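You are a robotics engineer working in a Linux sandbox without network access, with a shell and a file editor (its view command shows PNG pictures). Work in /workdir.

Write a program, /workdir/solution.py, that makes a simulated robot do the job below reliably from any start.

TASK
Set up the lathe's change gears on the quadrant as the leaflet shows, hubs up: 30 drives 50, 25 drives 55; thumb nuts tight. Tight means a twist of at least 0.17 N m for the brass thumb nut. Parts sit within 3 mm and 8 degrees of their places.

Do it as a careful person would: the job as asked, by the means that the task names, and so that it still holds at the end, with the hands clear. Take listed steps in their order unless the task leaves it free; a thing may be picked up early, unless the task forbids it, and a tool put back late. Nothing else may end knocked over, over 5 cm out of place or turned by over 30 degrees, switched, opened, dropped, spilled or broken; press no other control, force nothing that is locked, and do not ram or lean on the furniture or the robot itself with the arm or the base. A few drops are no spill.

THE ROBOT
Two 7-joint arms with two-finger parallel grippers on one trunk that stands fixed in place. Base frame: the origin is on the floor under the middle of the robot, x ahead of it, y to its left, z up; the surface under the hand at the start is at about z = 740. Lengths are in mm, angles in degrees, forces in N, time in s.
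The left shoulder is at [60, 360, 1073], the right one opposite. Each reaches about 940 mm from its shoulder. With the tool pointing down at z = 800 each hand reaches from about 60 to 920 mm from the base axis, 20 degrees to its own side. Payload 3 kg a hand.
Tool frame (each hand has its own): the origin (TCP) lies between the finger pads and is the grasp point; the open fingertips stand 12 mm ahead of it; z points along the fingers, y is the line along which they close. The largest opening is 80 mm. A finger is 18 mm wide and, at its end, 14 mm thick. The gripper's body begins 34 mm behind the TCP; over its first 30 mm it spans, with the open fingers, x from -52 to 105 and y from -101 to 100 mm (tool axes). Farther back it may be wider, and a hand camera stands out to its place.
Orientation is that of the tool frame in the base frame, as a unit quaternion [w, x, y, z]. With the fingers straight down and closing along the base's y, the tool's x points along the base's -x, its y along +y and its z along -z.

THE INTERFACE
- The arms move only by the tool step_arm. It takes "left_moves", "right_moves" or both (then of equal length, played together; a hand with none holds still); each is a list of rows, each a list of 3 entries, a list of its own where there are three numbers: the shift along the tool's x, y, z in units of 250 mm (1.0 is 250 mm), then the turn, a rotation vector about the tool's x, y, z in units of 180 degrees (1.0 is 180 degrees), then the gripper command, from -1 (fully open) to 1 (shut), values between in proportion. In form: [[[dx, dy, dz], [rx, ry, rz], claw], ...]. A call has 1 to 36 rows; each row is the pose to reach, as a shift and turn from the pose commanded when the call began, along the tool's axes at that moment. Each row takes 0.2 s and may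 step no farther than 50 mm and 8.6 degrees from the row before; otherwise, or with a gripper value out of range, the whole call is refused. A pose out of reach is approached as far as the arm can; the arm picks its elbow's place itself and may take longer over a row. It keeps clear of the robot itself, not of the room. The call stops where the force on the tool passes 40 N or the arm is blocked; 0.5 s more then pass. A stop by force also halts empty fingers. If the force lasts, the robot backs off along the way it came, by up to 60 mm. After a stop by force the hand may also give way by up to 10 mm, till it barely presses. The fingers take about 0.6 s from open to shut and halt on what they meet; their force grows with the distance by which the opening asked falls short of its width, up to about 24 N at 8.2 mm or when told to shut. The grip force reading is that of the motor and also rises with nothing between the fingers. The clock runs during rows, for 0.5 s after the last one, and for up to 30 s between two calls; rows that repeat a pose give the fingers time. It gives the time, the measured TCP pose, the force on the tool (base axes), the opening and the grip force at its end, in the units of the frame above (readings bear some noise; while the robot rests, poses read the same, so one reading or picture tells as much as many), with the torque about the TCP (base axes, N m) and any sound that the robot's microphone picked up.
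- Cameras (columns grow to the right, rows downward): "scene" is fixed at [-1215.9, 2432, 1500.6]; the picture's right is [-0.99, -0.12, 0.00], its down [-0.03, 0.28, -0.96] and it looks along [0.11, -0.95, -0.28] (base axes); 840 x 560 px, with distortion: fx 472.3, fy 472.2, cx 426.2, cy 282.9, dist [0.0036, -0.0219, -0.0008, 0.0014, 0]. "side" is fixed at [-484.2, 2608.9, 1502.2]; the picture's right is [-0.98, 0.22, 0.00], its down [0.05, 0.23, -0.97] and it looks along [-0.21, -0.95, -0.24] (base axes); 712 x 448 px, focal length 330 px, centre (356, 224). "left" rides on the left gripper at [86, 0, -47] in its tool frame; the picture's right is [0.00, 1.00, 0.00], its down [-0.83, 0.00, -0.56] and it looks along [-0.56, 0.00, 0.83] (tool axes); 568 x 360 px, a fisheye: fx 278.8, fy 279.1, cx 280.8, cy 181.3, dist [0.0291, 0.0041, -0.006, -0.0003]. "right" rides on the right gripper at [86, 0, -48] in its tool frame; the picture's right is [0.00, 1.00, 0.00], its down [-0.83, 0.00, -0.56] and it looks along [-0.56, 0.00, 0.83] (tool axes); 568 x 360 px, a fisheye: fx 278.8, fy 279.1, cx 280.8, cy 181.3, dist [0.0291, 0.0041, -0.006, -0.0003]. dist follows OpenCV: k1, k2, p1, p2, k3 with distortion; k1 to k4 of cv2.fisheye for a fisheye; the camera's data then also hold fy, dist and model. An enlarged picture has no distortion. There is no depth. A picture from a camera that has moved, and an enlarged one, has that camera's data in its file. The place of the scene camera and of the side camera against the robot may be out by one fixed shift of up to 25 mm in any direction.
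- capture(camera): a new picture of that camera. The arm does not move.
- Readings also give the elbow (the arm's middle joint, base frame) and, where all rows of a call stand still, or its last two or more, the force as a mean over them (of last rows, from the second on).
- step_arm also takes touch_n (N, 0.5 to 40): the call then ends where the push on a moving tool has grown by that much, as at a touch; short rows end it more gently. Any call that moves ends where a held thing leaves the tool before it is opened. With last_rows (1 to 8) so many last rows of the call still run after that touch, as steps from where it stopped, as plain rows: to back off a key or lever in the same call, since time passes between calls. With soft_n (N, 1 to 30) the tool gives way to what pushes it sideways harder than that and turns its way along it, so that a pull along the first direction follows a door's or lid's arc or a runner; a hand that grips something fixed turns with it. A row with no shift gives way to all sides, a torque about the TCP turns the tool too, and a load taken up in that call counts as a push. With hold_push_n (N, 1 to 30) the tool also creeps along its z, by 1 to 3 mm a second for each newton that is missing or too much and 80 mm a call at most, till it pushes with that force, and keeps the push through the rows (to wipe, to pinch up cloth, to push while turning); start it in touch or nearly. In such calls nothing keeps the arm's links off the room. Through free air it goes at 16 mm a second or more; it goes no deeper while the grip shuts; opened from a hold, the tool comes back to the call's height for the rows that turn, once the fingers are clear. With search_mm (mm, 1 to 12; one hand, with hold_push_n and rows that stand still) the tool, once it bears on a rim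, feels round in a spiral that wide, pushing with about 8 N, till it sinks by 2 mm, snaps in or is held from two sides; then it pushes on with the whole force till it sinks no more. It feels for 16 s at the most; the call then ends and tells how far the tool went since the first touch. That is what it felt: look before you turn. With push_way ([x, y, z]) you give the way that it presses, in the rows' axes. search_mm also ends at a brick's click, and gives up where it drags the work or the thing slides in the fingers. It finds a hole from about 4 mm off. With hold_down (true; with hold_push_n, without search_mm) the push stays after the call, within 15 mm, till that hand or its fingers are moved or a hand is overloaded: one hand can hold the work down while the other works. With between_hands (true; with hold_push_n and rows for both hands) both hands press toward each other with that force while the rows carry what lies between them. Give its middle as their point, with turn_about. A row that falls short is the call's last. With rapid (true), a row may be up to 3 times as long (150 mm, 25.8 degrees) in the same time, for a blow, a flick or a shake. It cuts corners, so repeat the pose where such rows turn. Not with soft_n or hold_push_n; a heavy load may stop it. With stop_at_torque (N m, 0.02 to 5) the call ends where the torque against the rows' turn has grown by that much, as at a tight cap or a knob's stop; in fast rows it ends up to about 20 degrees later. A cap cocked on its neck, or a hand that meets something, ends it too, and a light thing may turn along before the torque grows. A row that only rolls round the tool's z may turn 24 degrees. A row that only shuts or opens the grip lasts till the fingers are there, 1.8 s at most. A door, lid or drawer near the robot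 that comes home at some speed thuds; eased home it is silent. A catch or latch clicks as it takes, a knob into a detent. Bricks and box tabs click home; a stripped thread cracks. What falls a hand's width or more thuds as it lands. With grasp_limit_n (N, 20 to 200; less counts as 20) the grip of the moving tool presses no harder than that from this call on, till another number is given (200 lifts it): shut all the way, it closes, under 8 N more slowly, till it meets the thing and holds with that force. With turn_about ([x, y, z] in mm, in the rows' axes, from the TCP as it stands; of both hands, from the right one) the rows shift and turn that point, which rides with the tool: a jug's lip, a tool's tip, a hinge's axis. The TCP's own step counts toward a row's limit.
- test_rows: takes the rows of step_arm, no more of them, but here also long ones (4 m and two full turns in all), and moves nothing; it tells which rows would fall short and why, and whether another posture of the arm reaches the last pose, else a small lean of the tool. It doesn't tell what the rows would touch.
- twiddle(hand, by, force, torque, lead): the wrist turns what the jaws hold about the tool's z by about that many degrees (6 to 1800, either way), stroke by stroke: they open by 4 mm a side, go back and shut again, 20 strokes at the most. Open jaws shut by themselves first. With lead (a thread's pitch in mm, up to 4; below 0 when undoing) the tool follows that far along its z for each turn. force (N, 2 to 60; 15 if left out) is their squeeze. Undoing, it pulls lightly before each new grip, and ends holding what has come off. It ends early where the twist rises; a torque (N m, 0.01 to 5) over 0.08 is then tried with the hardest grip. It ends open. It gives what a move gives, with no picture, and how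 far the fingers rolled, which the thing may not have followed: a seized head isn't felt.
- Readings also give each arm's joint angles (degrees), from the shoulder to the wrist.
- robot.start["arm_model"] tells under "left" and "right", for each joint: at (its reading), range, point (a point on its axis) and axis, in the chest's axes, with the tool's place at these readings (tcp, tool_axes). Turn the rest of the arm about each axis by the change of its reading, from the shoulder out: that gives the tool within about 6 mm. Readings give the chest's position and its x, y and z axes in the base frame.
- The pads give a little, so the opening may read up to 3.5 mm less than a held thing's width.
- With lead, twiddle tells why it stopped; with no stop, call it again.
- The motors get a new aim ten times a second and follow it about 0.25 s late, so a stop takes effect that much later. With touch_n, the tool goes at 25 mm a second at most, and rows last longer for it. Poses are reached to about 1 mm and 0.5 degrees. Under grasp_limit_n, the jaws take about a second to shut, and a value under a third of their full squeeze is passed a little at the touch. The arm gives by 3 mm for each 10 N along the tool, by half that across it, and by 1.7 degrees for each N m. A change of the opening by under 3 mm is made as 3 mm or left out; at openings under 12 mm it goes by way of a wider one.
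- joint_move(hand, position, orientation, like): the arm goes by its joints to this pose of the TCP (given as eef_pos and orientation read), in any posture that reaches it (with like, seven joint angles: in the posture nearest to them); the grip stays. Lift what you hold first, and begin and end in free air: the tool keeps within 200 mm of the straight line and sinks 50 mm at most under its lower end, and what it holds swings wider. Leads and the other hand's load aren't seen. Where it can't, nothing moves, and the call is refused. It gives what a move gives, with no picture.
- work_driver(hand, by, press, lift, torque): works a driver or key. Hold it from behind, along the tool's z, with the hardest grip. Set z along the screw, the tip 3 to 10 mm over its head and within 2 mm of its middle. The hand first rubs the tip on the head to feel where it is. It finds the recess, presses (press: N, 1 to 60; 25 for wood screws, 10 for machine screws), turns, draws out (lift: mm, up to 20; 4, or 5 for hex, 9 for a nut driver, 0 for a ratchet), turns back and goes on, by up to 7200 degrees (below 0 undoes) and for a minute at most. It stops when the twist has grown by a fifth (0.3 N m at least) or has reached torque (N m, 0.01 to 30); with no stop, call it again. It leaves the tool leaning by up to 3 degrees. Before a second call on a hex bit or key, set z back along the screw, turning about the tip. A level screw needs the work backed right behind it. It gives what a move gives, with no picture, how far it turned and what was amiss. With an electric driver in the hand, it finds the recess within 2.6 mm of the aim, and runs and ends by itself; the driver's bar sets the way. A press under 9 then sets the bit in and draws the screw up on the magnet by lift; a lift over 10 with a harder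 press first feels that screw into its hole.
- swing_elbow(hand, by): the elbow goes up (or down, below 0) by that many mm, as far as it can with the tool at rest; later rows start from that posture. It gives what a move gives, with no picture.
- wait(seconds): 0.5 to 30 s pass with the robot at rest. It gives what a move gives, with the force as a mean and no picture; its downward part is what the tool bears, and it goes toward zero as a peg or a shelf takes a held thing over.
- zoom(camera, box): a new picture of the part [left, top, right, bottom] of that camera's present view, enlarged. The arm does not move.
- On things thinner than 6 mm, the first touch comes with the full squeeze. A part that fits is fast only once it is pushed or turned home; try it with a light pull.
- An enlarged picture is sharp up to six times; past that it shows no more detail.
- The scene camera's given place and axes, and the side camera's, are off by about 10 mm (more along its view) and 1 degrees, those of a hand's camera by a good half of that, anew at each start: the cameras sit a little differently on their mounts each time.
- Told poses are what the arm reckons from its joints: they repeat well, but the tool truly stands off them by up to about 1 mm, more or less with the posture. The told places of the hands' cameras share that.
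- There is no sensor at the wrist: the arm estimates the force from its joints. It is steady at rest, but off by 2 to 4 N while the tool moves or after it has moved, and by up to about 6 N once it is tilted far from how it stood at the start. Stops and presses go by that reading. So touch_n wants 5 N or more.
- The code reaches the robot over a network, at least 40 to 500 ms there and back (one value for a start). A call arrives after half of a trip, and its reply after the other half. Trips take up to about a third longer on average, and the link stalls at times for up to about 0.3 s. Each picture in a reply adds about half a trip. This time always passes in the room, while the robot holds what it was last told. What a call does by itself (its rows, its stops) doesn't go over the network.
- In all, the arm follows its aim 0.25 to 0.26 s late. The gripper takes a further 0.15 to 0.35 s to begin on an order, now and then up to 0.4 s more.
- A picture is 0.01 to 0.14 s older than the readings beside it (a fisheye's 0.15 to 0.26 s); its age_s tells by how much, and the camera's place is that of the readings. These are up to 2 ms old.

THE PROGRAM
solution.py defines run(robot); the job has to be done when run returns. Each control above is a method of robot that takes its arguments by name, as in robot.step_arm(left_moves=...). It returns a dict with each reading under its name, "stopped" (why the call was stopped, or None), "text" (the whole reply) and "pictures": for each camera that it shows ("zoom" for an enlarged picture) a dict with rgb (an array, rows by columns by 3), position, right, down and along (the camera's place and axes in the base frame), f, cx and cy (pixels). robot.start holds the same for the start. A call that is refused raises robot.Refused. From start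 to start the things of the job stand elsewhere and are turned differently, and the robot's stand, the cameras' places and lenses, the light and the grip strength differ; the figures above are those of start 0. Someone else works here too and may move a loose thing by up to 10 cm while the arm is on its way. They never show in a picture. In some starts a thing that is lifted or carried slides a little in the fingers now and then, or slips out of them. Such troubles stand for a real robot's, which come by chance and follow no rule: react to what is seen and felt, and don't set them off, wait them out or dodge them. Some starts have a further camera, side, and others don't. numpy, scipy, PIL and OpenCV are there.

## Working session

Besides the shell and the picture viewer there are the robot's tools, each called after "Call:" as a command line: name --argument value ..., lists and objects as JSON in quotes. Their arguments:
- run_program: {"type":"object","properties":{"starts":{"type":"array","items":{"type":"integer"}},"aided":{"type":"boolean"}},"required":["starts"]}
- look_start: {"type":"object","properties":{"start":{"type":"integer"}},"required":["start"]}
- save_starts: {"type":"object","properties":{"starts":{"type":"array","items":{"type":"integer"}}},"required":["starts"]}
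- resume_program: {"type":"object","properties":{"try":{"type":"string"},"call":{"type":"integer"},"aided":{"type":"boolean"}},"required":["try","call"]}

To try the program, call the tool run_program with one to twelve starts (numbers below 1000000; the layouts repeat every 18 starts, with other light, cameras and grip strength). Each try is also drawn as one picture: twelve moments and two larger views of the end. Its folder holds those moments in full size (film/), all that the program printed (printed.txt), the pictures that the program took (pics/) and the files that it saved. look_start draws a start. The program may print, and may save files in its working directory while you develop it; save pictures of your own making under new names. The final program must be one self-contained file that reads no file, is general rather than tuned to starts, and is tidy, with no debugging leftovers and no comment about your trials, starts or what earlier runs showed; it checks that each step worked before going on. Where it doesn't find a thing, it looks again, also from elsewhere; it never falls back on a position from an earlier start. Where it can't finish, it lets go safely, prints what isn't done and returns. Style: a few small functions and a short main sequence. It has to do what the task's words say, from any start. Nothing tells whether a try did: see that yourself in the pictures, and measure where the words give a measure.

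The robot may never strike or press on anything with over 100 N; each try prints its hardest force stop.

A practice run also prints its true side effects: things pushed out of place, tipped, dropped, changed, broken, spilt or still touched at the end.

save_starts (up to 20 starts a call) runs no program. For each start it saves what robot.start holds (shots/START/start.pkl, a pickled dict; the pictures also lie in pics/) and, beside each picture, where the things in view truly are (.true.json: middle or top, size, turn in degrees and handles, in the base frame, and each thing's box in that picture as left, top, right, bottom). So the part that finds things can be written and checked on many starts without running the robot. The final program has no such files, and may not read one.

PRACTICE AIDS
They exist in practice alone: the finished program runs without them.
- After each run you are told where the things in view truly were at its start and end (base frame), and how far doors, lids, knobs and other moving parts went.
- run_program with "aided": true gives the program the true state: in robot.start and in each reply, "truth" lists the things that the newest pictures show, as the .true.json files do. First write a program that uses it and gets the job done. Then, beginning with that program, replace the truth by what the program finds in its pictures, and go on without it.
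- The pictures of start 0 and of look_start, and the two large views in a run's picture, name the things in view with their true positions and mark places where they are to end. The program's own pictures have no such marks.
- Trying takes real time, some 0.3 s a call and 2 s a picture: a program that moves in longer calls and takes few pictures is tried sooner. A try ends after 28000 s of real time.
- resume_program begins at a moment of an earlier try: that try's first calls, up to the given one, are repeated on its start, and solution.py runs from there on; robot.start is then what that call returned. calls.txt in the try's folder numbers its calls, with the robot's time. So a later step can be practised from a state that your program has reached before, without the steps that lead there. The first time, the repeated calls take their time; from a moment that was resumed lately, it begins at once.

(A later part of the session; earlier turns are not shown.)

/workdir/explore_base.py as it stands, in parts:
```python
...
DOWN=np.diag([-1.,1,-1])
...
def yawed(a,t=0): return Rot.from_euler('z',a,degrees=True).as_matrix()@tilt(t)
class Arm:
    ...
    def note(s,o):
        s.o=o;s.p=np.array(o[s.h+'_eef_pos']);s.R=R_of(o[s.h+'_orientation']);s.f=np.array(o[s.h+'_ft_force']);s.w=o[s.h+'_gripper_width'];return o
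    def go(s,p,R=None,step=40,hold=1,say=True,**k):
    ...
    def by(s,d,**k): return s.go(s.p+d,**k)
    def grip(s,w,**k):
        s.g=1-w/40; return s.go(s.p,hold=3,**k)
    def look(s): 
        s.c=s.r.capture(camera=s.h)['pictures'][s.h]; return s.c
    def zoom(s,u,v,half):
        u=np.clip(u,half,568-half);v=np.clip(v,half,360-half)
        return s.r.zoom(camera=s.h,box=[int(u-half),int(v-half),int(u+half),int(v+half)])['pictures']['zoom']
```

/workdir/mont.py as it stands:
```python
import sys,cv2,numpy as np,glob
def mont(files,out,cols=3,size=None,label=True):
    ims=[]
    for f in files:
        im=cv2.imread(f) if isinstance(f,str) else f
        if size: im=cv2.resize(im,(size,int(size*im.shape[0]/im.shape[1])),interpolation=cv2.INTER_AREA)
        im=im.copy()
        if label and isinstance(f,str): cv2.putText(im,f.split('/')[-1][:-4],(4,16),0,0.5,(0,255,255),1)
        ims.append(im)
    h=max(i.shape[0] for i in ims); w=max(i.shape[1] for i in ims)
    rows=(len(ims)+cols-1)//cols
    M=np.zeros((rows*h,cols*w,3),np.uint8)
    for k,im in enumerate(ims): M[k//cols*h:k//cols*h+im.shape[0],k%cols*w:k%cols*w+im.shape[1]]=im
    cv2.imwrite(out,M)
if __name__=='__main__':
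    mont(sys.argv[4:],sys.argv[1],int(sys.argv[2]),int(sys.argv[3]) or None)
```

View /workdir/my/c.png

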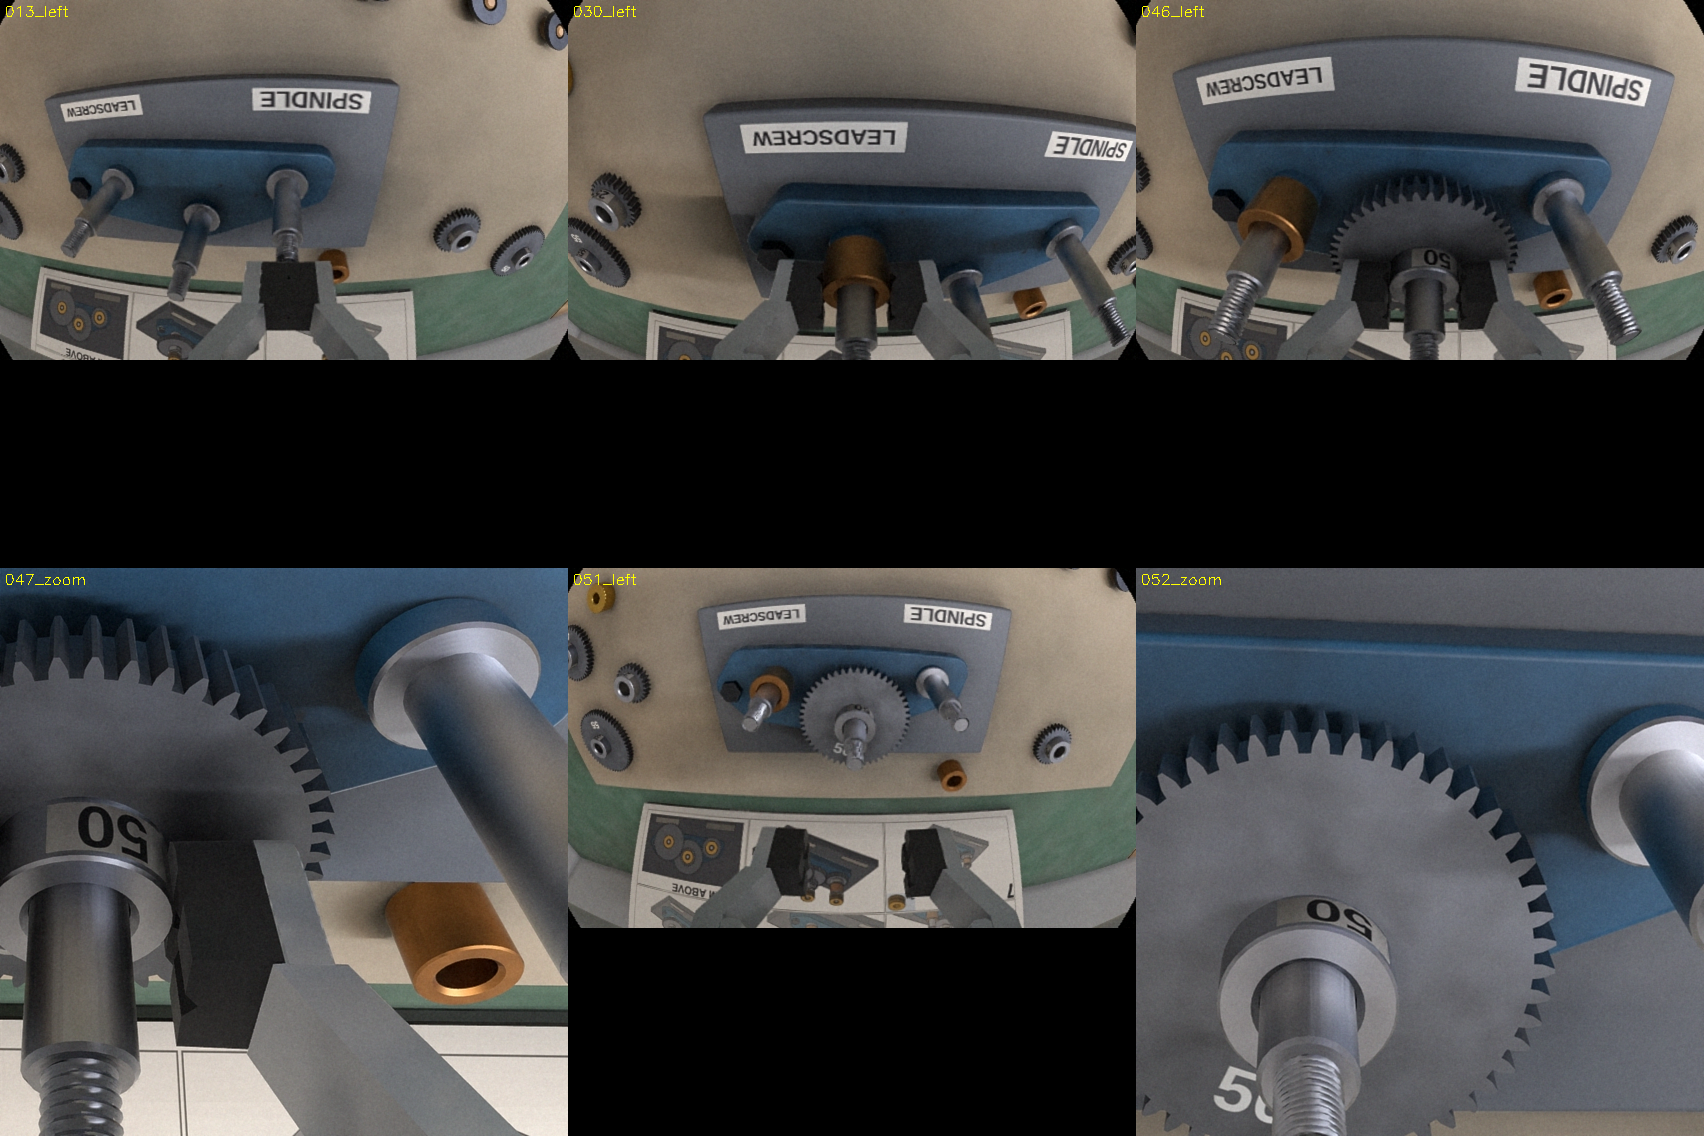

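Call:
run_program --starts '[0]'

```text
start 0: the program ran to its end; ended at 20 s after 13 calls; force stops 0; side effects: none; picture: runs/009_start0/film.png
truly, at the start (base frame, mm): twenty five tooth gear middle [733.0, -126.0, 757.0], turned -99.0 degrees; thirty tooth gear middle [792.0, 234.0, 757.0], turned -170.0 degrees; fifty tooth gear middle [828.0, 331.0, 757.0], turned 65.0 degrees; fifty five tooth gear middle [790.0, -195.0, 757.0], turned -90.0 degrees; bronze spacer middle [620.0, 348.0, 757.0], turned 19.0 degrees; bronze spacer middle [821.0, 137.0, 757.0], turned -170.0 degrees; black stud washer middle [635.0, 260.0, 759.0], turned -90.0 degrees; black stud washer middle [635.0, 200.0, 759.0], turned -90.0 degrees; black stud washer middle [635.0, 140.0, 759.0], turned -90.0 degrees; brass thumb nut middle [549.0, -104.0, 746.0], turned 71.0 degrees; brass thumb nut middle [592.0, -213.0, 755.0], turned 150.0 degrees; brass thumb nut middle [657.0, -138.0, 755.0], turned -105.0 degrees; gear quadrant middle [740.0, 55.0, 790.0], turned -90.0 degrees; forty tooth gear middle [695.0, -195.0, 757.0], turned -90.0 degrees; gear kit board middle [720.0, 55.0, 751.0], turned -90.0 degrees; yellow duster middle [728.0, 525.0, 766.0], its own corners [[703.0, 480.0, 741.0], [618.0, 539.0, 744.0], [763.0, 518.0, 810.0], [779.0, 438.0, 747.0]], 19% lying open
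truly, at the end (base frame, mm): twenty five tooth gear middle [733.0, -126.0, 757.0], turned -99.0 degrees; thirty tooth gear middle [733.0, 101.0, 789.0], turned -166.0 degrees; fifty tooth gear middle [828.0, 331.0, 757.0], turned 65.0 degrees; fifty five tooth gear middle [790.0, -195.0, 757.0], turned -90.0 degrees; bronze spacer middle [620.0, 348.0, 757.0], turned 19.0 degrees; bronze spacer middle [821.0, 137.0, 757.0], turned -170.0 degrees; black stud washer middle [635.0, 260.0, 759.0], turned -90.0 degrees; black stud washer middle [635.0, 200.0, 759.0], turned -90.0 degrees; black stud washer middle [635.0, 140.0, 759.0], turned -90.0 degrees; brass thumb nut middle [549.0, -104.0, 746.0], turned 71.0 degrees; brass thumb nut middle [592.0, -213.0, 755.0], turned 150.0 degrees; brass thumb nut middle [657.0, -138.0, 755.0], turned -105.0 degrees; gear quadrant middle [740.0, 55.0, 790.0], turned -90.0 degrees; gear kit board middle [720.0, 55.0, 751.0], turned -90.0 degrees; gear leaflet middle [977.0, 18.0, 873.0], turned -90.0 degrees; forty tooth gear middle [695.0, -195.0, 757.0], turned -90.0 degrees
left [792.  234.  770.5] -> [791.6 233.8 770.4] rot err [ 0.    0.11 -0.23] F [-0.6  0.6  0.8] w 33.5 0.0  []
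left [791.6 233.8 770.4] -> [791.7 233.9 770.3] rot err [ 0.12 -0.    0.57] F [-0.4  1.2  1.6] w 22.0 24.2  []
left [791.7 233.9 785.3] -> [791.8 234.5 785.4] rot err [-0.11 -0.    0.  ] F [0.1 0.  0.5] w 22.0 24.8  []
left [792. 234. 880.] -> [791.7 233.5 879.9] rot err [ 0.   -0.11 -0.23] F [0.6 0.4 0.5] w 22.0 24.0  []
--- 30
left [733.  100.4 880. ] -> [732.9 100.7 880.8] rot err [ 0.   -0.23 -0.23] F [ 0.7 -0.1  0.7] w 22.0 24.2  []
left [733.  100.4 860. ] -> [733.1 100.3 859.8] rot err [-0.11  0.34  0.34] F [ 0.2  0.9 -0.2] w 22.0 24.2  []
left [733.1 100.3 798.5] -> [733.  100.4 802.2] rot err [0. 0. 0.] F [0.4 0.7 1.5] w 22.0 24.3 stopped in row 14 (left hand): the force on the tool changed by as much as  []
  rest [733.  100.4 802.2] [0.1 0.3 1.6] expected 802.5
left [733.  100.4 802.2] -> [733.  100.4 802.1] rot err [0. 0. 0.] F [0.4 0.1 1.5] w 32.0 0.0  []
```

```bash
cd /workdir; cp explore_base.py solution.py; cat >> solution.py <<'E'
S=np.array([733,100.4,0]);M=np.array([754.2,55.1,0]);Ls=np.array([733,9.6,0])
def pick(A,xy,z,R,w):
    p=np.array([*xy,0.])
    for i in range(3):
        A.g=1-w/40
        A.go(p+[0,0,880],R,say=False);A.go(p+[0,0,z+25],R,say=False);A.go(p+[0,0,z],R,step=10)
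        A.grip(0); A.by([0,0,15],step=8,say=False); o=A.go(p+[0,0,880],R,say=False)
        if A.w>10: return
        print('SLIP',o['text']); A.look()
def put(A,P,z,R,name,hover=860):
    print('---',name)
    A.go(P+[0,0,880],R,say=False);A.go(P+[0,0,hover],R)
    o=A.by([0,0,z-4-A.p[2]],touch_n=8,step=5); A.note(A.r.wait(seconds=.5)); print('  rest',A.p,A.f,'expected',z)
    A.zoom(281,250,110)
def away(A,w):
    A.grip(w,say=False); A.by([0,0,890-A.p[2]],say=False)
def run(robot):
    L=Arm(robot,'left'); R=Arm(robot,'right')
    pick(L,(792,234),770.5,DOWN,34); put(L,S,802.5,DOWN,'30'); away(L,32)
    pick(L,(620,348),768,DOWN,34); put(L,Ls,800,DOWN,'spacer'); away(L,32)
    pick(L,(828.5,331),770.5,DOWN,34); put(L,M,802.5,DOWN,'50')
    away(L,32); L.look(); L.zoom(320,130,60)
E
```

```text
(no output)
```

Call:
run_program --starts '[0]'

```text
start 0: the program ran to its end; ended at 90 s after 62 calls; force stops 0; side effects: none; picture: runs/010_start0/film.png
truly, at the start (base frame, mm): twenty five tooth gear middle [733.0, -126.0, 757.0], turned -99.0 degrees; thirty tooth gear middle [792.0, 234.0, 757.0], turned -170.0 degrees; fifty tooth gear middle [828.0, 331.0, 757.0], turned 65.0 degrees; fifty five tooth gear middle [790.0, -195.0, 757.0], turned -90.0 degrees; bronze spacer middle [620.0, 348.0, 757.0], turned 19.0 degrees; bronze spacer middle [821.0, 137.0, 757.0], turned -170.0 degrees; black stud washer middle [635.0, 260.0, 759.0], turned -90.0 degrees; black stud washer middle [635.0, 200.0, 759.0], turned -90.0 degrees; black stud washer middle [635.0, 140.0, 759.0], turned -90.0 degrees; brass thumb nut middle [549.0, -104.0, 746.0], turned 71.0 degrees; brass thumb nut middle [592.0, -213.0, 755.0], turned 150.0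 degrees; brass thumb nut middle [657.0, -138.0, 755.0], turned -105.0 degrees; gear quadrant middle [740.0, 55.0, 790.0], turned -90.0 degrees; forty tooth gear middle [695.0, -195.0, 757.0], turned -90.0 degrees; gear kit board middle [720.0, 55.0, 751.0], turned -90.0 degrees; yellow duster middle [728.0, 525.0, 766.0], its own corners [[703.0, 480.0, 741.0], [618.0, 539.0, 744.0], [763.0, 518.0, 810.0], [779.0, 438.0, 747.0]], 19% lying open
truly, at the end (base frame, mm): twenty five tooth gear middle [733.0, -126.0, 757.0], turned -99.0 degrees; thirty tooth gear middle [733.0, 101.0, 790.0], turned -166.0 degrees; fifty tooth gear middle [754.0, 55.0, 796.0], turned 75.0 degrees; fifty five tooth gear middle [790.0, -195.0, 757.0], turned -90.0 degrees; bronze spacer middle [733.0, 10.0, 789.0], turned 15.0 degrees; bronze spacer middle [821.0, 137.0, 757.0], turned -170.0 degrees; black stud washer middle [635.0, 260.0, 759.0], turned -90.0 degrees; black stud washer middle [635.0, 200.0, 759.0], turned -90.0 degrees; black stud washer middle [635.0, 140.0, 759.0], turned -90.0 degrees; brass thumb nut middle [549.0, -104.0, 746.0], turned 71.0 degrees; brass thumb nut middle [592.0, -213.0, 755.0], turned 150.0 degrees; brass thumb nut middle [657.0, -138.0, 755.0], turned -105.0 degrees; gear quadrant middle [740.0, 55.0, 790.0], turned -90.0 degrees; gear kit board middle [720.0, 55.0, 751.0], turned -90.0 degrees; gear leaflet middle [977.0, 18.0, 873.0], turned -90.0 degrees; forty tooth gear middle [695.0, -195.0, 757.0], turned -90.0 degrees
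[0.0, -0.003, 1.0, -0.002]
left_ft_force: [0.1, 0.3, 2.0]
left_torque: [-0.02, -0.11, -0.08]
left_gripper_width: 0.0
left_grasp_force: 18.6
left_joint angles: [1.0, 53.3, 1.6, 64.9, -1.3, 61.8, 2.9]
left_elbow: [363.0, 352.0, 1195.9]
right_eef_pos: [434.0, -217.0, 1064.8]
right_orientation: [0.0, -0.001, 1.0, 0.0]
right_ft_force: [1.9, 0.2, 1.1]
right_torque: [-0.15, 0.15, -0.05]
right_gripper_width: 80.0
right_grasp_force: 0.0
right_joint angles: [-7.6, -28.4, 26.7, 145.2, 14.1, 61.4, 9.3]
right_elbow: [-19.9, -312.0, 1386.1]
left joints allow a turn about the tool's z of: [230.0, -130.0]
chest position: [-0.2, -0.1, 1073.0]
chest axes: [[1.0, 0.0, 0.0001], [0.0, 1.0, 0.0], [-0.0001, 0.0, 1.0]]
heard: thud
stopped in row 4 (left hand): the held thing left the tool; the commanded pose is now the measured one
left [828.5 331.  770.5] -> [828.7 331.1 770.5] rot err [-0.23  0.    0.  ] F [0.7 1.  1.6] w 34.0 0.0  []
left [828.7 331.1 770.5] -> [828.8 331.  770.6] rot err [0.11 0.   0.  ] F [0.8 1.3 1.6] w 22.5 24.1  []
SLIP time_s: 70.5
left_eef_pos: [828.0, 330.5, 879.8]
left_orientation: [0.002, 0.0, 1.0, 0.003]
left_ft_force: [0.7, 0.9, 1.0]
left_torque: [0.01, 0.01, -0.09]
left_gripper_width: 0.0
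left_grasp_force: 19.1
left_joint angles: [1.4, 53.3, 1.4, 65.0, -1.6, 61.5, 2.9]
left_elbow: [362.1, 351.0, 1196.1]
right_eef_pos: [434.2, -217.0, 1064.8]
right_orientation: [-0.001, -0.001, 1.0, 0.0]
right_ft_force: [1.4, -1.0, 0.1]
right_torque: [0.03, 0.1, 0.09]
right_gripper_width: 80.0
right_grasp_force: 0.0
right_joint angles: [-7.6, -28.4, 26.7, 145.2, 14.1, 61.4, 9.3]
right_elbow: [-19.9, -312.0, 1386.1]
left joints allow a turn about the tool's z of: [230.0, -130.0]
chest position: [0.0, -0.2, 1073.0]
chest axes: [[1.0, 0.0001, -0.0001], [-0.0001, 1.0, 0.0001], [0.0001, -0.0001, 1.0]]
stopped in row 4 (left hand): the held thing left the tool; the commanded pose is now the measured one
left [828.5 331.  770.5] -> [828.6 330.5 770.2] rot err [-0.23 -0.11  0.  ] F [0.2 0.  1.4] w 34.0 0.0  []
left [828.6 330.5 770.2] -> [828.5 330.8 770. ] rot err [ 0.11  0.11 -0.  ] F [1.  1.1 1.7] w 22.2 23.9  []
--- 50
left [754.2  55.1 860. ] -> [754.4  55.3 859.9] rot err [ 0.11  0.   -0.11] F [-0.6 -0.1 -1.2] w 22.0 23.9  []
left [754.4  55.3 798.5] -> [754.1  54.9 831.6] rot err [-0.11  0.    0.11] F [ 0.  -0.3  0. ] w 22.0 24.0 stopped in row 8 (left hand): the force on the tool changed by as much as w []
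  rest [754.1  54.9 831.8] [-0.3 -0.4  0.2] expected 802.5
```

```bash
cd /workdir; grep -E "^left \[|^---|rest|SLIP|heard|^stopped" runs/010_start0/printed.txt | cut -c1-170; python3 mont.py my/c.png 3 0 $(ls runs/010_start0/pics/*.png | tail -5)
```

```text
left [792.  234.  770.5] -> [791.7 233.9 770.1] rot err [-0.34  0.11  0.11] F [-1.   0.4  1. ] w 33.5 0.0  []
left [791.7 233.9 770.1] -> [791.7 234.  770.1] rot err [0. 0. 0.] F [-0.6  0.7  1.1] w 22.0 24.3  []
--- 30
left [733.  100.4 860. ] -> [733.  101.3 860.2] rot err [0.11 0.23 0.23] F [ 0.2  0.9 -0.2] w 22.0 24.2  []
left [733.  101.3 798.5] -> [733.  100.4 801.9] rot err [0. 0. 0.] F [0.5 0.2 1.6] w 22.0 24.3 stopped in row 14 (left hand): the force on the tool changed by as much as 
  rest [733.  100.4 801.9] [0.4 0.5 1.8] expected 802.5
left [620. 348. 768.] -> [620.1 348.2 768.1] rot err [-0.11  0.   -0.34] F [-0.1  0.2  1.2] w 35.0 0.0  []
left [620.1 348.2 768.1] -> [620.1 348.2 768.1] rot err [0. 0. 0.] F [0.1 0.4 1.2] w 21.0 24.4  []
SLIP time_s: 29.8
left [620. 348. 768.] -> [620.  347.5 768.3] rot err [-0.11  0.11 -0.34] F [1.4 0.  0.5] w 34.0 0.1  []
left [620.  347.5 768.3] -> [620.  347.5 768.2] rot err [0. 0. 0.] F [ 1.  -0.1  0.4] w 20.8 24.3  []
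--- spacer
left [733.    9.6 860. ] -> [732.7   8.9 860. ] rot err [ 0.    0.34 -0.34] F [0.2 1.  0.7] w 20.8 24.4  []
left [732.7   8.9 796. ] -> [733.2   9.6 800. ] rot err [ 0.11 -0.   -0.  ] F [0.3 0.3 2.2] w 20.8 24.0 stopped in row 14 (left hand): the force on the tool changed by as
  rest [733.2   9.6 800. ] [0.4 0.2 1.9] expected 800
left [828.5 331.  770.5] -> [828.2 330.9 770.3] rot err [ 0.11  0.34 -0.23] F [-0.1  0.   1.2] w 34.8 0.1  []
left [828.2 330.9 770.3] -> [828.1 330.9 770.3] rot err [0. 0. 0.] F [-0.6  0.4  1.4] w 22.8 23.4  []
SLIP time_s: 62.0
heard: thud
stopped in row 4 (left hand): the held thing left the tool; the commanded pose is now the measured one
left [828.5 331.  770.5] -> [828.7 331.1 770.5] rot err [-0.23  0.    0.  ] F [0.7 1.  1.6] w 34.0 0.0  []
left [828.7 331.1 770.5] -> [828.8 331.  770.6] rot err [0.11 0.   0.  ] F [0.8 1.3 1.6] w 22.5 24.1  []
SLIP time_s: 70.5
stopped in row 4 (left hand): the held thing left the tool; the commanded pose is now the measured one
left [828.5 331.  770.5] -> [828.6 330.5 770.2] rot err [-0.23 -0.11  0.  ] F [0.2 0.  1.4] w 34.0 0.0  []
left [828.6 330.5 770.2] -> [828.5 330.8 770. ] rot err [ 0.11  0.11 -0.  ] F [1.  1.1 1.7] w 22.2 23.9  []
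--- 50
left [754.2  55.1 860. ] -> [754.4  55.3 859.9] rot err [ 0.11  0.   -0.11] F [-0.6 -0.1 -1.2] w 22.0 23.9  []
left [754.4  55.3 798.5] -> [754.1  54.9 831.6] rot err [-0.11  0.    0.11] F [ 0.  -0.3  0. ] w 22.0 24.0 stopped in row 8 (left hand): the force on the tool changed by 
  rest [754.1  54.9 831.8] [-0.3 -0.4  0.2] expected 802.5
```

View /workdir/my/c.png

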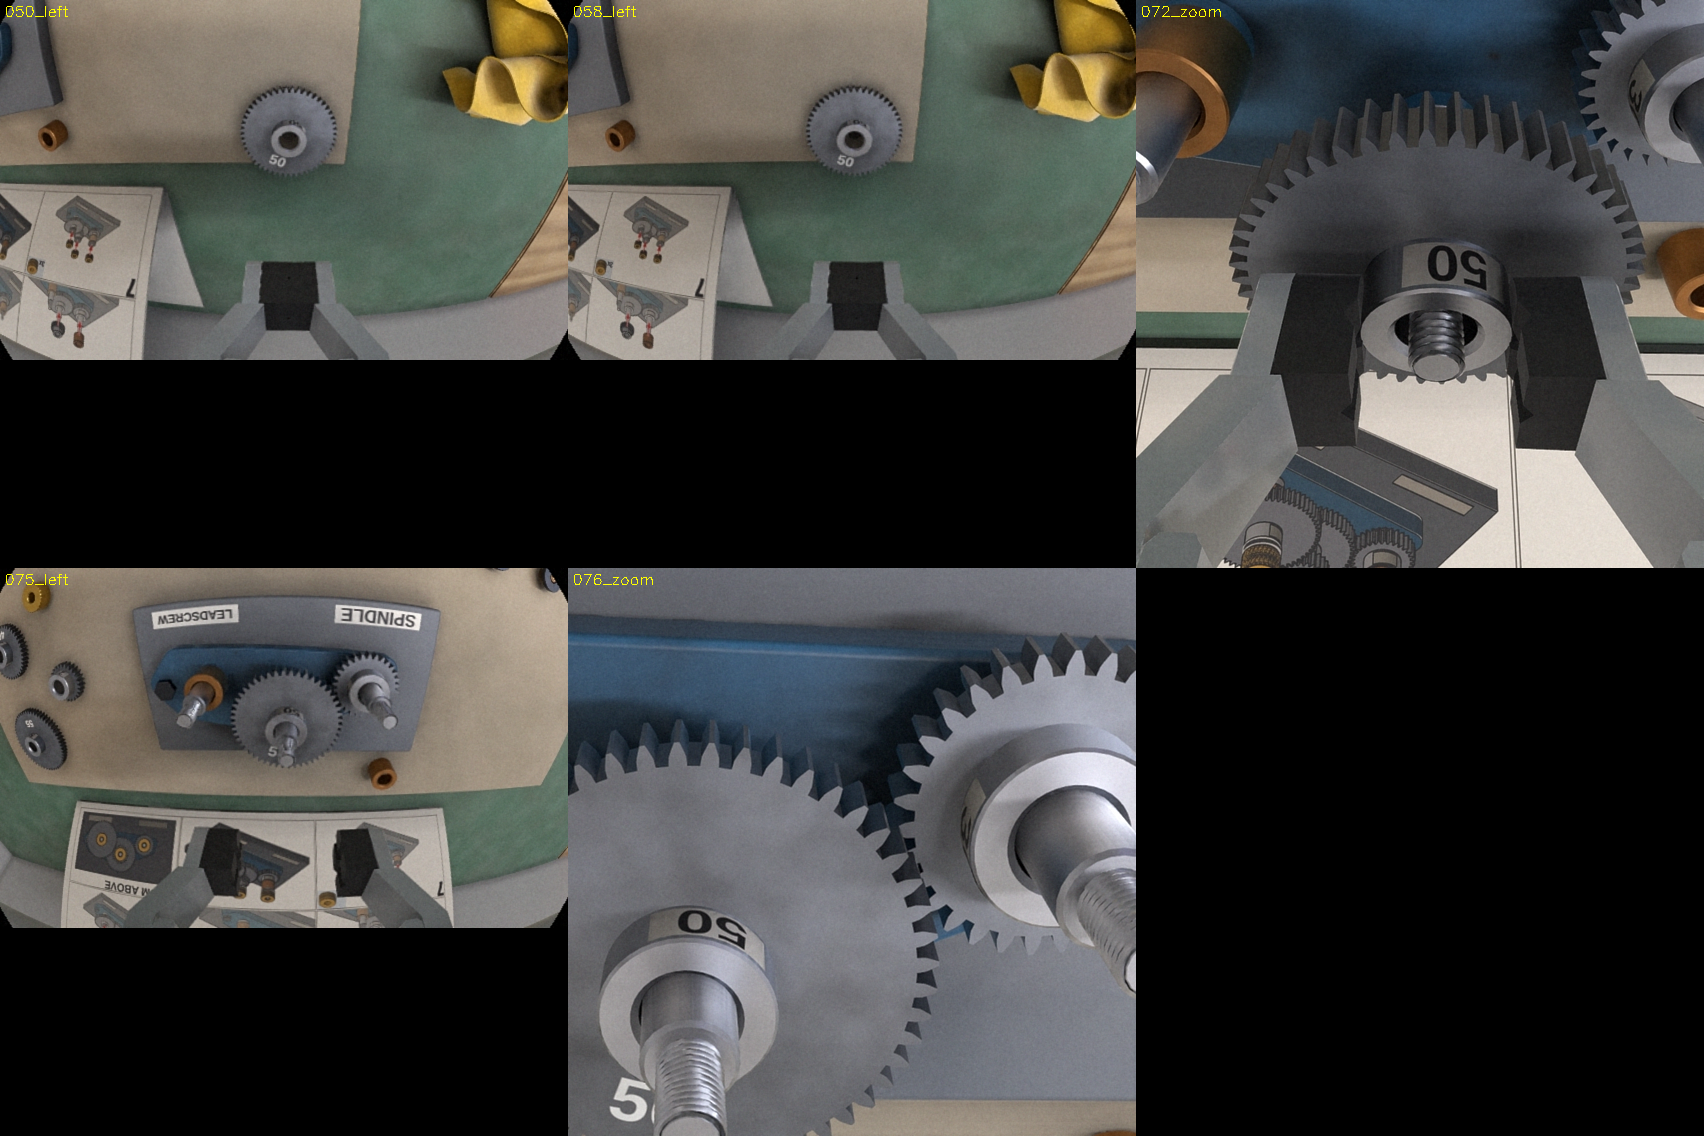

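```bash
cd /workdir; cp explore_base.py solution.py; cat >> solution.py <<'E'
def run(robot):
    L=Arm(robot,'left')
    t=[t for t in robot.start['truth'] if t['name']=='fifty tooth gear'] if isinstance(robot.start['truth'],list) else [t for t in robot.start['truth']['things'] if t['name']=='fifty tooth gear']
    p=np.array(t[0]['centre'])*[1,1,0]
    log=[]
    L.g=1-34/40
    L.go(p+[0,0,880],DOWN,say=False)
    for i in range(6):
        L.g=1-34/40
        L.go(p+[0,0,795],DOWN,say=False);L.go(p+[0,0,770.5],DOWN,step=10,say=False)
        L.grip(0,say=False); w0=L.w; L.by([0,0,15],step=8,say=False); w1=L.w
        if i==0: L.zoom(281,290,70)
        o=L.go(p+[0,0,880],DOWN,say=False); w2=L.w
        L.note(robot.wait(seconds=3)); w3=L.w
        if i==0: L.zoom(281,290,70)
        L.go(p+[0,0,780],DOWN,say=False);w4=L.w
        if L.w>5: L.go(p+[0,0,770.5],DOWN,step=5,say=False)
        L.grip(34,say=False)
        log.append((w0,w1,w2,w3,w4,L.o['left_grasp_force']))
    print(log)
E
```

```text
(no output)
```

Call:
run_program --starts '[1,2,3,4]' --aided true

```text
start 1: the program ran to its end; ended at 92 s after 57 calls; force stops 0; side effects: none; picture: runs/011_start1/film.png
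truly, at the start (base frame, mm): twenty five tooth gear middle [641.0, -118.0, 757.0], turned 103.0 degrees; thirty tooth gear middle [724.0, 206.0, 757.0], turned 178.0 degrees; fifty tooth gear middle [565.0, 337.0, 757.0], turned 132.0 degrees; fifty five tooth gear middle [778.0, -246.0, 757.0], turned 39.0 degrees; bronze spacer middle [777.0, 119.0, 757.0], turned -100.0 degrees; bronze spacer middle [764.0, 295.0, 757.0], turned 165.0 degrees; black stud washer middle [585.0, 260.0, 759.0], turned -90.0 degrees; black stud washer middle [585.0, 200.0, 759.0], turned -90.0 degrees; black stud washer middle [585.0, 140.0, 759.0], turned -90.0 degrees; brass thumb nut middle [499.0, 14.0, 746.0], turned 17.0 degrees; brass thumb nut middle [500.0, -46.0, 746.0], turned 113.0 degrees; brass thumb nut middle [599.0, 67.0, 755.0], turned 32.0 degrees; gear quadrant middle [690.0, 55.0, 790.0], turned -90.0 degrees; gear kit board middle [670.0, 55.0, 751.0], turned -90.0 degrees; yellow duster middle [678.0, 525.0, 766.0], its own corners [[654.0, 479.0, 741.0], [568.0, 539.0, 744.0], [713.0, 518.0, 810.0], [729.0, 438.0, 747.0]], 19% lying open; forty tooth gear middle [645.0, -195.0, 757.0], turned -90.0 degrees
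truly, at the end (base frame, mm): twenty five tooth gear middle [641.0, -118.0, 757.0], turned 103.0 degrees; thirty tooth gear middle [724.0, 206.0, 757.0], turned 178.0 degrees; fifty tooth gear middle [566.0, 337.0, 757.0], turned 134.0 degrees; fifty five tooth gear middle [778.0, -246.0, 757.0], turned 39.0 degrees; bronze spacer middle [777.0, 119.0, 757.0], turned -100.0 degrees; bronze spacer middle [764.0, 295.0, 757.0], turned 165.0 degrees; black stud washer middle [585.0, 260.0, 759.0], turned -90.0 degrees; black stud washer middle [585.0, 200.0, 759.0], turned -90.0 degrees; black stud washer middle [585.0, 140.0, 759.0], turned -90.0 degrees; brass thumb nut middle [499.0, 14.0, 746.0], turned 17.0 degrees; brass thumb nut middle [500.0, -46.0, 746.0], turned 113.0 degrees; brass thumb nut middle [599.0, 67.0, 755.0], turned 32.0 degrees; yellow duster middle [678.0, 525.0, 766.0], its own corners [[654.0, 479.0, 741.0], [568.0, 539.0, 744.0], [713.0, 518.0, 810.0], [729.0, 438.0, 747.0]], 19% lying open; gear kit board middle [670.0, 55.0, 751.0], turned -90.0 degrees; gear quadrant middle [690.0, 55.0, 790.0], turned -90.0 degrees; forty tooth gear middle [645.0, -195.0, 757.0], turned -90.0 degrees
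[(22.1, 22.1, 22.1, 22.1, 22.1, 0.1), (22.1, 22.1, 22.1, 22.1, 22.1, 0.1), (22.1, 22.1, 22.1, 22.1, 22.1, 0.1), (22.1, 22.1, 22.1, 22.1, 22.1, 0.1), (22.1, 22.1, 22.1, 22.1, 22.1, 0.1), (22.1, 22.1, 22.1, 22.1, 22.1, 0.2)]

start 2: the program ran to its end; ended at 91 s after 57 calls; force stops 0; side effects: none; picture: runs/011_start2/film.png
truly, at the start (base frame, mm): twenty five tooth gear middle [690.0, -78.0, 757.0], turned -102.0 degrees; thirty tooth gear middle [684.0, 328.0, 757.0], turned -154.0 degrees; fifty tooth gear middle [767.0, 363.0, 757.0], turned -89.0 degrees; fifty five tooth gear middle [790.0, -195.0, 757.0], turned -90.0 degrees; bronze spacer middle [784.0, 261.0, 757.0], turned 13.0 degrees; bronze spacer middle [672.0, 267.0, 757.0], turned 175.0 degrees; black stud washer middle [635.0, 260.0, 759.0], turned -90.0 degrees; black stud washer middle [635.0, 200.0, 759.0], turned -90.0 degrees; black stud washer middle [635.0, 140.0, 759.0], turned -90.0 degrees; brass thumb nut middle [619.0, -153.0, 755.0], turned 178.0 degrees; brass thumb nut middle [506.0, -22.0, 746.0], turned -146.0 degrees; brass thumb nut middle [552.0, 116.0, 746.0], turned 122.0 degrees; forty tooth gear middle [695.0, -195.0, 757.0], turned -90.0 degrees; gear quadrant middle [740.0, 55.0, 790.0], turned -90.0 degrees; gear kit board middle [720.0, 55.0, 751.0], turned -90.0 degrees; yellow duster middle [728.0, 525.0, 766.0], its own corners [[703.0, 480.0, 741.0], [618.0, 539.0, 744.0], [763.0, 518.0, 810.0], [779.0, 438.0, 747.0]], 19% lying open
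truly, at the end (base frame, mm): twenty five tooth gear middle [690.0, -78.0, 757.0], turned -102.0 degrees; thirty tooth gear middle [684.0, 328.0, 757.0], turned -154.0 degrees; fifty tooth gear middle [770.0, 362.0, 757.0], turned -89.0 degrees; fifty five tooth gear middle [790.0, -195.0, 757.0], turned -90.0 degrees; bronze spacer middle [784.0, 261.0, 757.0], turned 13.0 degrees; bronze spacer middle [672.0, 267.0, 757.0], turned 175.0 degrees; black stud washer middle [635.0, 260.0, 759.0], turned -90.0 degrees; black stud washer middle [635.0, 200.0, 759.0], turned -90.0 degrees; black stud washer middle [635.0, 140.0, 759.0], turned -90.0 degrees; brass thumb nut middle [619.0, -153.0, 755.0], turned 178.0 degrees; brass thumb nut middle [506.0, -22.0, 746.0], turned -146.0 degrees; brass thumb nut middle [552.0, 116.0, 746.0], turned 122.0 degrees; yellow duster middle [728.0, 525.0, 766.0], its own corners [[703.0, 480.0, 741.0], [618.0, 539.0, 744.0], [763.0, 518.0, 810.0], [779.0, 438.0, 747.0]], 19% lying open; forty tooth gear middle [695.0, -195.0, 757.0], turned -90.0 degrees; gear quadrant middle [740.0, 55.0, 790.0], turned -90.0 degrees; gear kit board middle [720.0, 55.0, 751.0], turned -90.0 degrees
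[(22.8, 22.8, 22.8, 22.8, 22.8, 0.0), (22.8, 22.8, 22.8, 22.8, 22.8, 0.0), (22.8, 22.8, 22.8, 22.8, 22.8, 0.0), (22.8, 22.8, 22.8, 22.8, 22.8, 0.0), (22.8, 22.8, 22.8, 22.8, 22.8, 0.1), (22.8, 22.8, 22.8, 22.8, 22.8, 0.0)]

start 3: the program ran to its end; ended at 103 s after 57 calls; force stops 0; side effects: none; picture: runs/011_start3/film.png
truly, at the start (base frame, mm): twenty five tooth gear middle [776.0, -124.0, 757.0], turned -70.0 degrees; thirty tooth gear middle [529.0, 204.0, 756.0], turned -91.0 degrees; fifty tooth gear middle [734.0, 274.0, 757.0], turned 143.0 degrees; fifty five tooth gear middle [740.0, -195.0, 757.0], turned -90.0 degrees; bronze spacer middle [689.0, 198.0, 757.0], turned -36.0 degrees; bronze spacer middle [629.0, 345.0, 757.0], turned -117.0 degrees; black stud washer middle [585.0, 260.0, 759.0], turned -90.0 degrees; black stud washer middle [585.0, 200.0, 759.0], turned -90.0 degrees; black stud washer middle [585.0, 140.0, 759.0], turned -90.0 degrees; brass thumb nut middle [470.0, 45.0, 746.0], turned -22.0 degrees; brass thumb nut middle [557.0, -131.0, 755.0], turned 19.0 degrees; brass thumb nut middle [525.0, 110.0, 751.0], turned -50.0 degrees; forty tooth gear middle [645.0, -195.0, 757.0], turned -90.0 degrees; gear quadrant middle [690.0, 55.0, 790.0], turned -90.0 degrees; gear kit board middle [670.0, 55.0, 751.0], turned -90.0 degrees; yellow duster middle [678.0, 525.0, 766.0], its own corners [[653.0, 480.0, 741.0], [568.0, 539.0, 744.0], [713.0, 518.0, 810.0], [729.0, 438.0, 747.0]], 19% lying open
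truly, at the end (base frame, mm): twenty five tooth gear middle [776.0, -124.0, 757.0], turned -70.0 degrees; thirty tooth gear middle [529.0, 204.0, 756.0], turned -91.0 degrees; fifty tooth gear middle [732.0, 273.0, 757.0], turned 145.0 degrees; fifty five tooth gear middle [740.0, -195.0, 757.0], turned -90.0 degrees; bronze spacer middle [689.0, 198.0, 757.0], turned -36.0 degrees; bronze spacer middle [629.0, 345.0, 757.0], turned -117.0 degrees; black stud washer middle [585.0, 260.0, 759.0], turned -90.0 degrees; black stud washer middle [585.0, 200.0, 759.0], turned -90.0 degrees; black stud washer middle [585.0, 140.0, 759.0], turned -90.0 degrees; brass thumb nut middle [470.0, 45.0, 746.0], turned -22.0 degrees; brass thumb nut middle [557.0, -131.0, 755.0], turned 19.0 degrees; brass thumb nut middle [525.0, 110.0, 751.0], turned -50.0 degrees; gear quadrant middle [690.0, 55.0, 790.0], turned -90.0 degrees; gear kit board middle [670.0, 55.0, 751.0], turned -90.0 degrees; yellow duster middle [678.0, 525.0, 766.0], its own corners [[653.0, 480.0, 741.0], [568.0, 539.0, 744.0], [713.0, 518.0, 810.0], [729.0, 438.0, 747.0]], 19% lying open; gear leaflet middle [931.0, 72.0, 873.0], turned -90.0 degrees
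[(22.6, 22.6, 22.6, 22.6, 22.6, 0.1), (22.6, 22.6, 22.6, 22.6, 22.6, 0.0), (22.6, 22.6, 22.6, 22.6, 22.6, 0.0), (22.6, 22.6, 22.6, 22.6, 22.6, 0.2), (22.6, 22.6, 22.6, 22.6, 22.6, 0.1), (22.6, 22.6, 22.6, 22.6, 22.6, 0.1)]

start 4: the program ran to its end; ended at 94 s after 56 calls; force stops 0; side effects: none; picture: runs/011_start4/film.png
truly, at the start (base frame, mm): twenty five tooth gear middle [678.0, -185.0, 757.0], turned 112.0 degrees; thirty tooth gear middle [568.0, 239.0, 757.0], turned -167.0 degrees; fifty tooth gear middle [740.0, 205.0, 757.0], turned -90.0 degrees; fifty five tooth gear middle [740.0, -318.0, 757.0], turned 139.0 degrees; bronze spacer middle [543.0, 104.0, 757.0], turned 10.0 degrees; bronze spacer middle [785.0, 33.0, 757.0], turned 84.0 degrees; black stud washer middle [585.0, 160.0, 759.0], turned -90.0 degrees; black stud washer middle [585.0, 100.0, 759.0], turned -90.0 degrees; black stud washer middle [585.0, 40.0, 759.0], turned -90.0 degrees; brass thumb nut middle [426.0, -166.0, 746.0], turned -113.0 degrees; brass thumb nut middle [565.0, -140.0, 755.0], turned 61.0 degrees; brass thumb nut middle [537.0, -223.0, 755.0], turned -160.0 degrees; forty tooth gear middle [645.0, -295.0, 757.0], turned -90.0 degrees; gear quadrant middle [690.0, -45.0, 790.0], turned -90.0 degrees; gear kit board middle [670.0, -45.0, 751.0], turned -90.0 degrees; yellow duster middle [678.0, 425.0, 766.0], its own corners [[654.0, 379.0, 741.0], [568.0, 439.0, 744.0], [713.0, 418.0, 810.0], [729.0, 338.0, 747.0]], 19% lying open
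truly, at the end (base frame, mm): twenty five tooth gear middle [678.0, -185.0, 757.0], turned 112.0 degrees; thirty tooth gear middle [568.0, 239.0, 757.0], turned -167.0 degrees; fifty tooth gear middle [740.0, 205.0, 757.0], turned -89.0 degrees; fifty five tooth gear middle [740.0, -318.0, 757.0], turned 139.0 degrees; bronze spacer middle [543.0, 104.0, 757.0], turned 10.0 degrees; bronze spacer middle [785.0, 33.0, 757.0], turned 84.0 degrees; black stud washer middle [585.0, 160.0, 759.0], turned -90.0 degrees; black stud washer middle [585.0, 100.0, 759.0], turned -90.0 degrees; black stud washer middle [585.0, 40.0, 759.0], turned -90.0 degrees; brass thumb nut middle [426.0, -166.0, 746.0], turned -113.0 degrees; brass thumb nut middle [565.0, -140.0, 755.0], turned 61.0 degrees; brass thumb nut middle [537.0, -223.0, 755.0], turned -160.0 degrees; yellow duster middle [678.0, 425.0, 766.0], its own corners [[654.0, 379.0, 741.0], [568.0, 439.0, 744.0], [713.0, 418.0, 810.0], [729.0, 338.0, 747.0]], 19% lying open; gear quadrant middle [690.0, -45.0, 790.0], turned -90.0 degrees; gear kit board middle [670.0, -45.0, 751.0], turned -90.0 degrees; forty tooth gear middle [645.0, -295.0, 757.0], turned -90.0 degrees
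[(22.7, 22.7, 22.7, 22.7, 22.7, 0.1), (22.7, 22.7, 0.0, 0.0, 0.0, 0.0), (22.7, 22.7, 22.7, 22.7, 22.7, 0.0), (22.7, 22.7, 22.7, 22.7, 22.7, 0.1), (22.7, 22.7, 22.7, 22.7, 22.7, 0.1), (22.7, 22.7, 22.7, 22.7, 22.7, 0.1)]
```

```bash
cd /workdir
cat > /tmp/rad.py <<'E'
import json,cv2,numpy as np,sys
sys.path.insert(0,'/workdir')
from mont import mont
from scipy.spatial.transform import Rotation as Rot
h=np.array([-1.63,7.58,5.76,0.39,-0.74,-0.56])
def load(f):
    c=json.load(open(f+'.json'));c={k:np.array(v) if isinstance(v,list) else v for k,v in c.items()};c['rgb']=cv2.imread(f+'.png');return c
def proj(c,P):
    A=np.stack([c['right'],c['down'],c['along']],1); p=c['position']+A@h[:3]-[-.7,1.4,0]; A=A@Rot.from_rotvec(np.radians(h[3:])).as_matrix()
    X=(P-p)@A
    return np.stack([c['cx']+c['f']*X[...,0]/X[...,2],c['cy']+c['f']*X[...,1]/X[...,2]],-1)
ims=[]
for f,ctr,half in [('004_start0/pics/014_zoom',(792,234,766.2),14),('004_start0/pics/015_zoom',(821,137,766.2),14),('004_start0/pics/020_zoom',(635,200,761.2),14),('004_start0/pics/025_zoom',(549,-104,752.2),14),('004_start0/pics/014_zoom',(792,234,757.2),21),('004_start0/pics/016_zoom',(828.5,331,757.2),35)]:
    c=load('runs/'+f);a=np.linspace(-half,half,560);Y,X=np.meshgrid(a,a)
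    uv=proj(c,np.stack([X,Y,0*X],-1)+ctr).astype('f4');im=cv2.remap(c['rgb'],uv[...,0],uv[...,1],cv2.INTER_CUBIC)
    im=(255*(im/255)**.7).astype('u1')
    s=560/2/half
    for t in range(-half,half+1):
        x=int(280+t*s);l=10 if t%5==0 else 4
        cv2.line(im,(x,280-l),(x,280+l),(0,255,255),1);cv2.line(im,(280-l,x),(280+l,x),(0,255,255),1)
    ims.append(im)
mont(ims,'my/c.png',3)
E
python3 /tmp/rad.py
```

```text
(no output)
```

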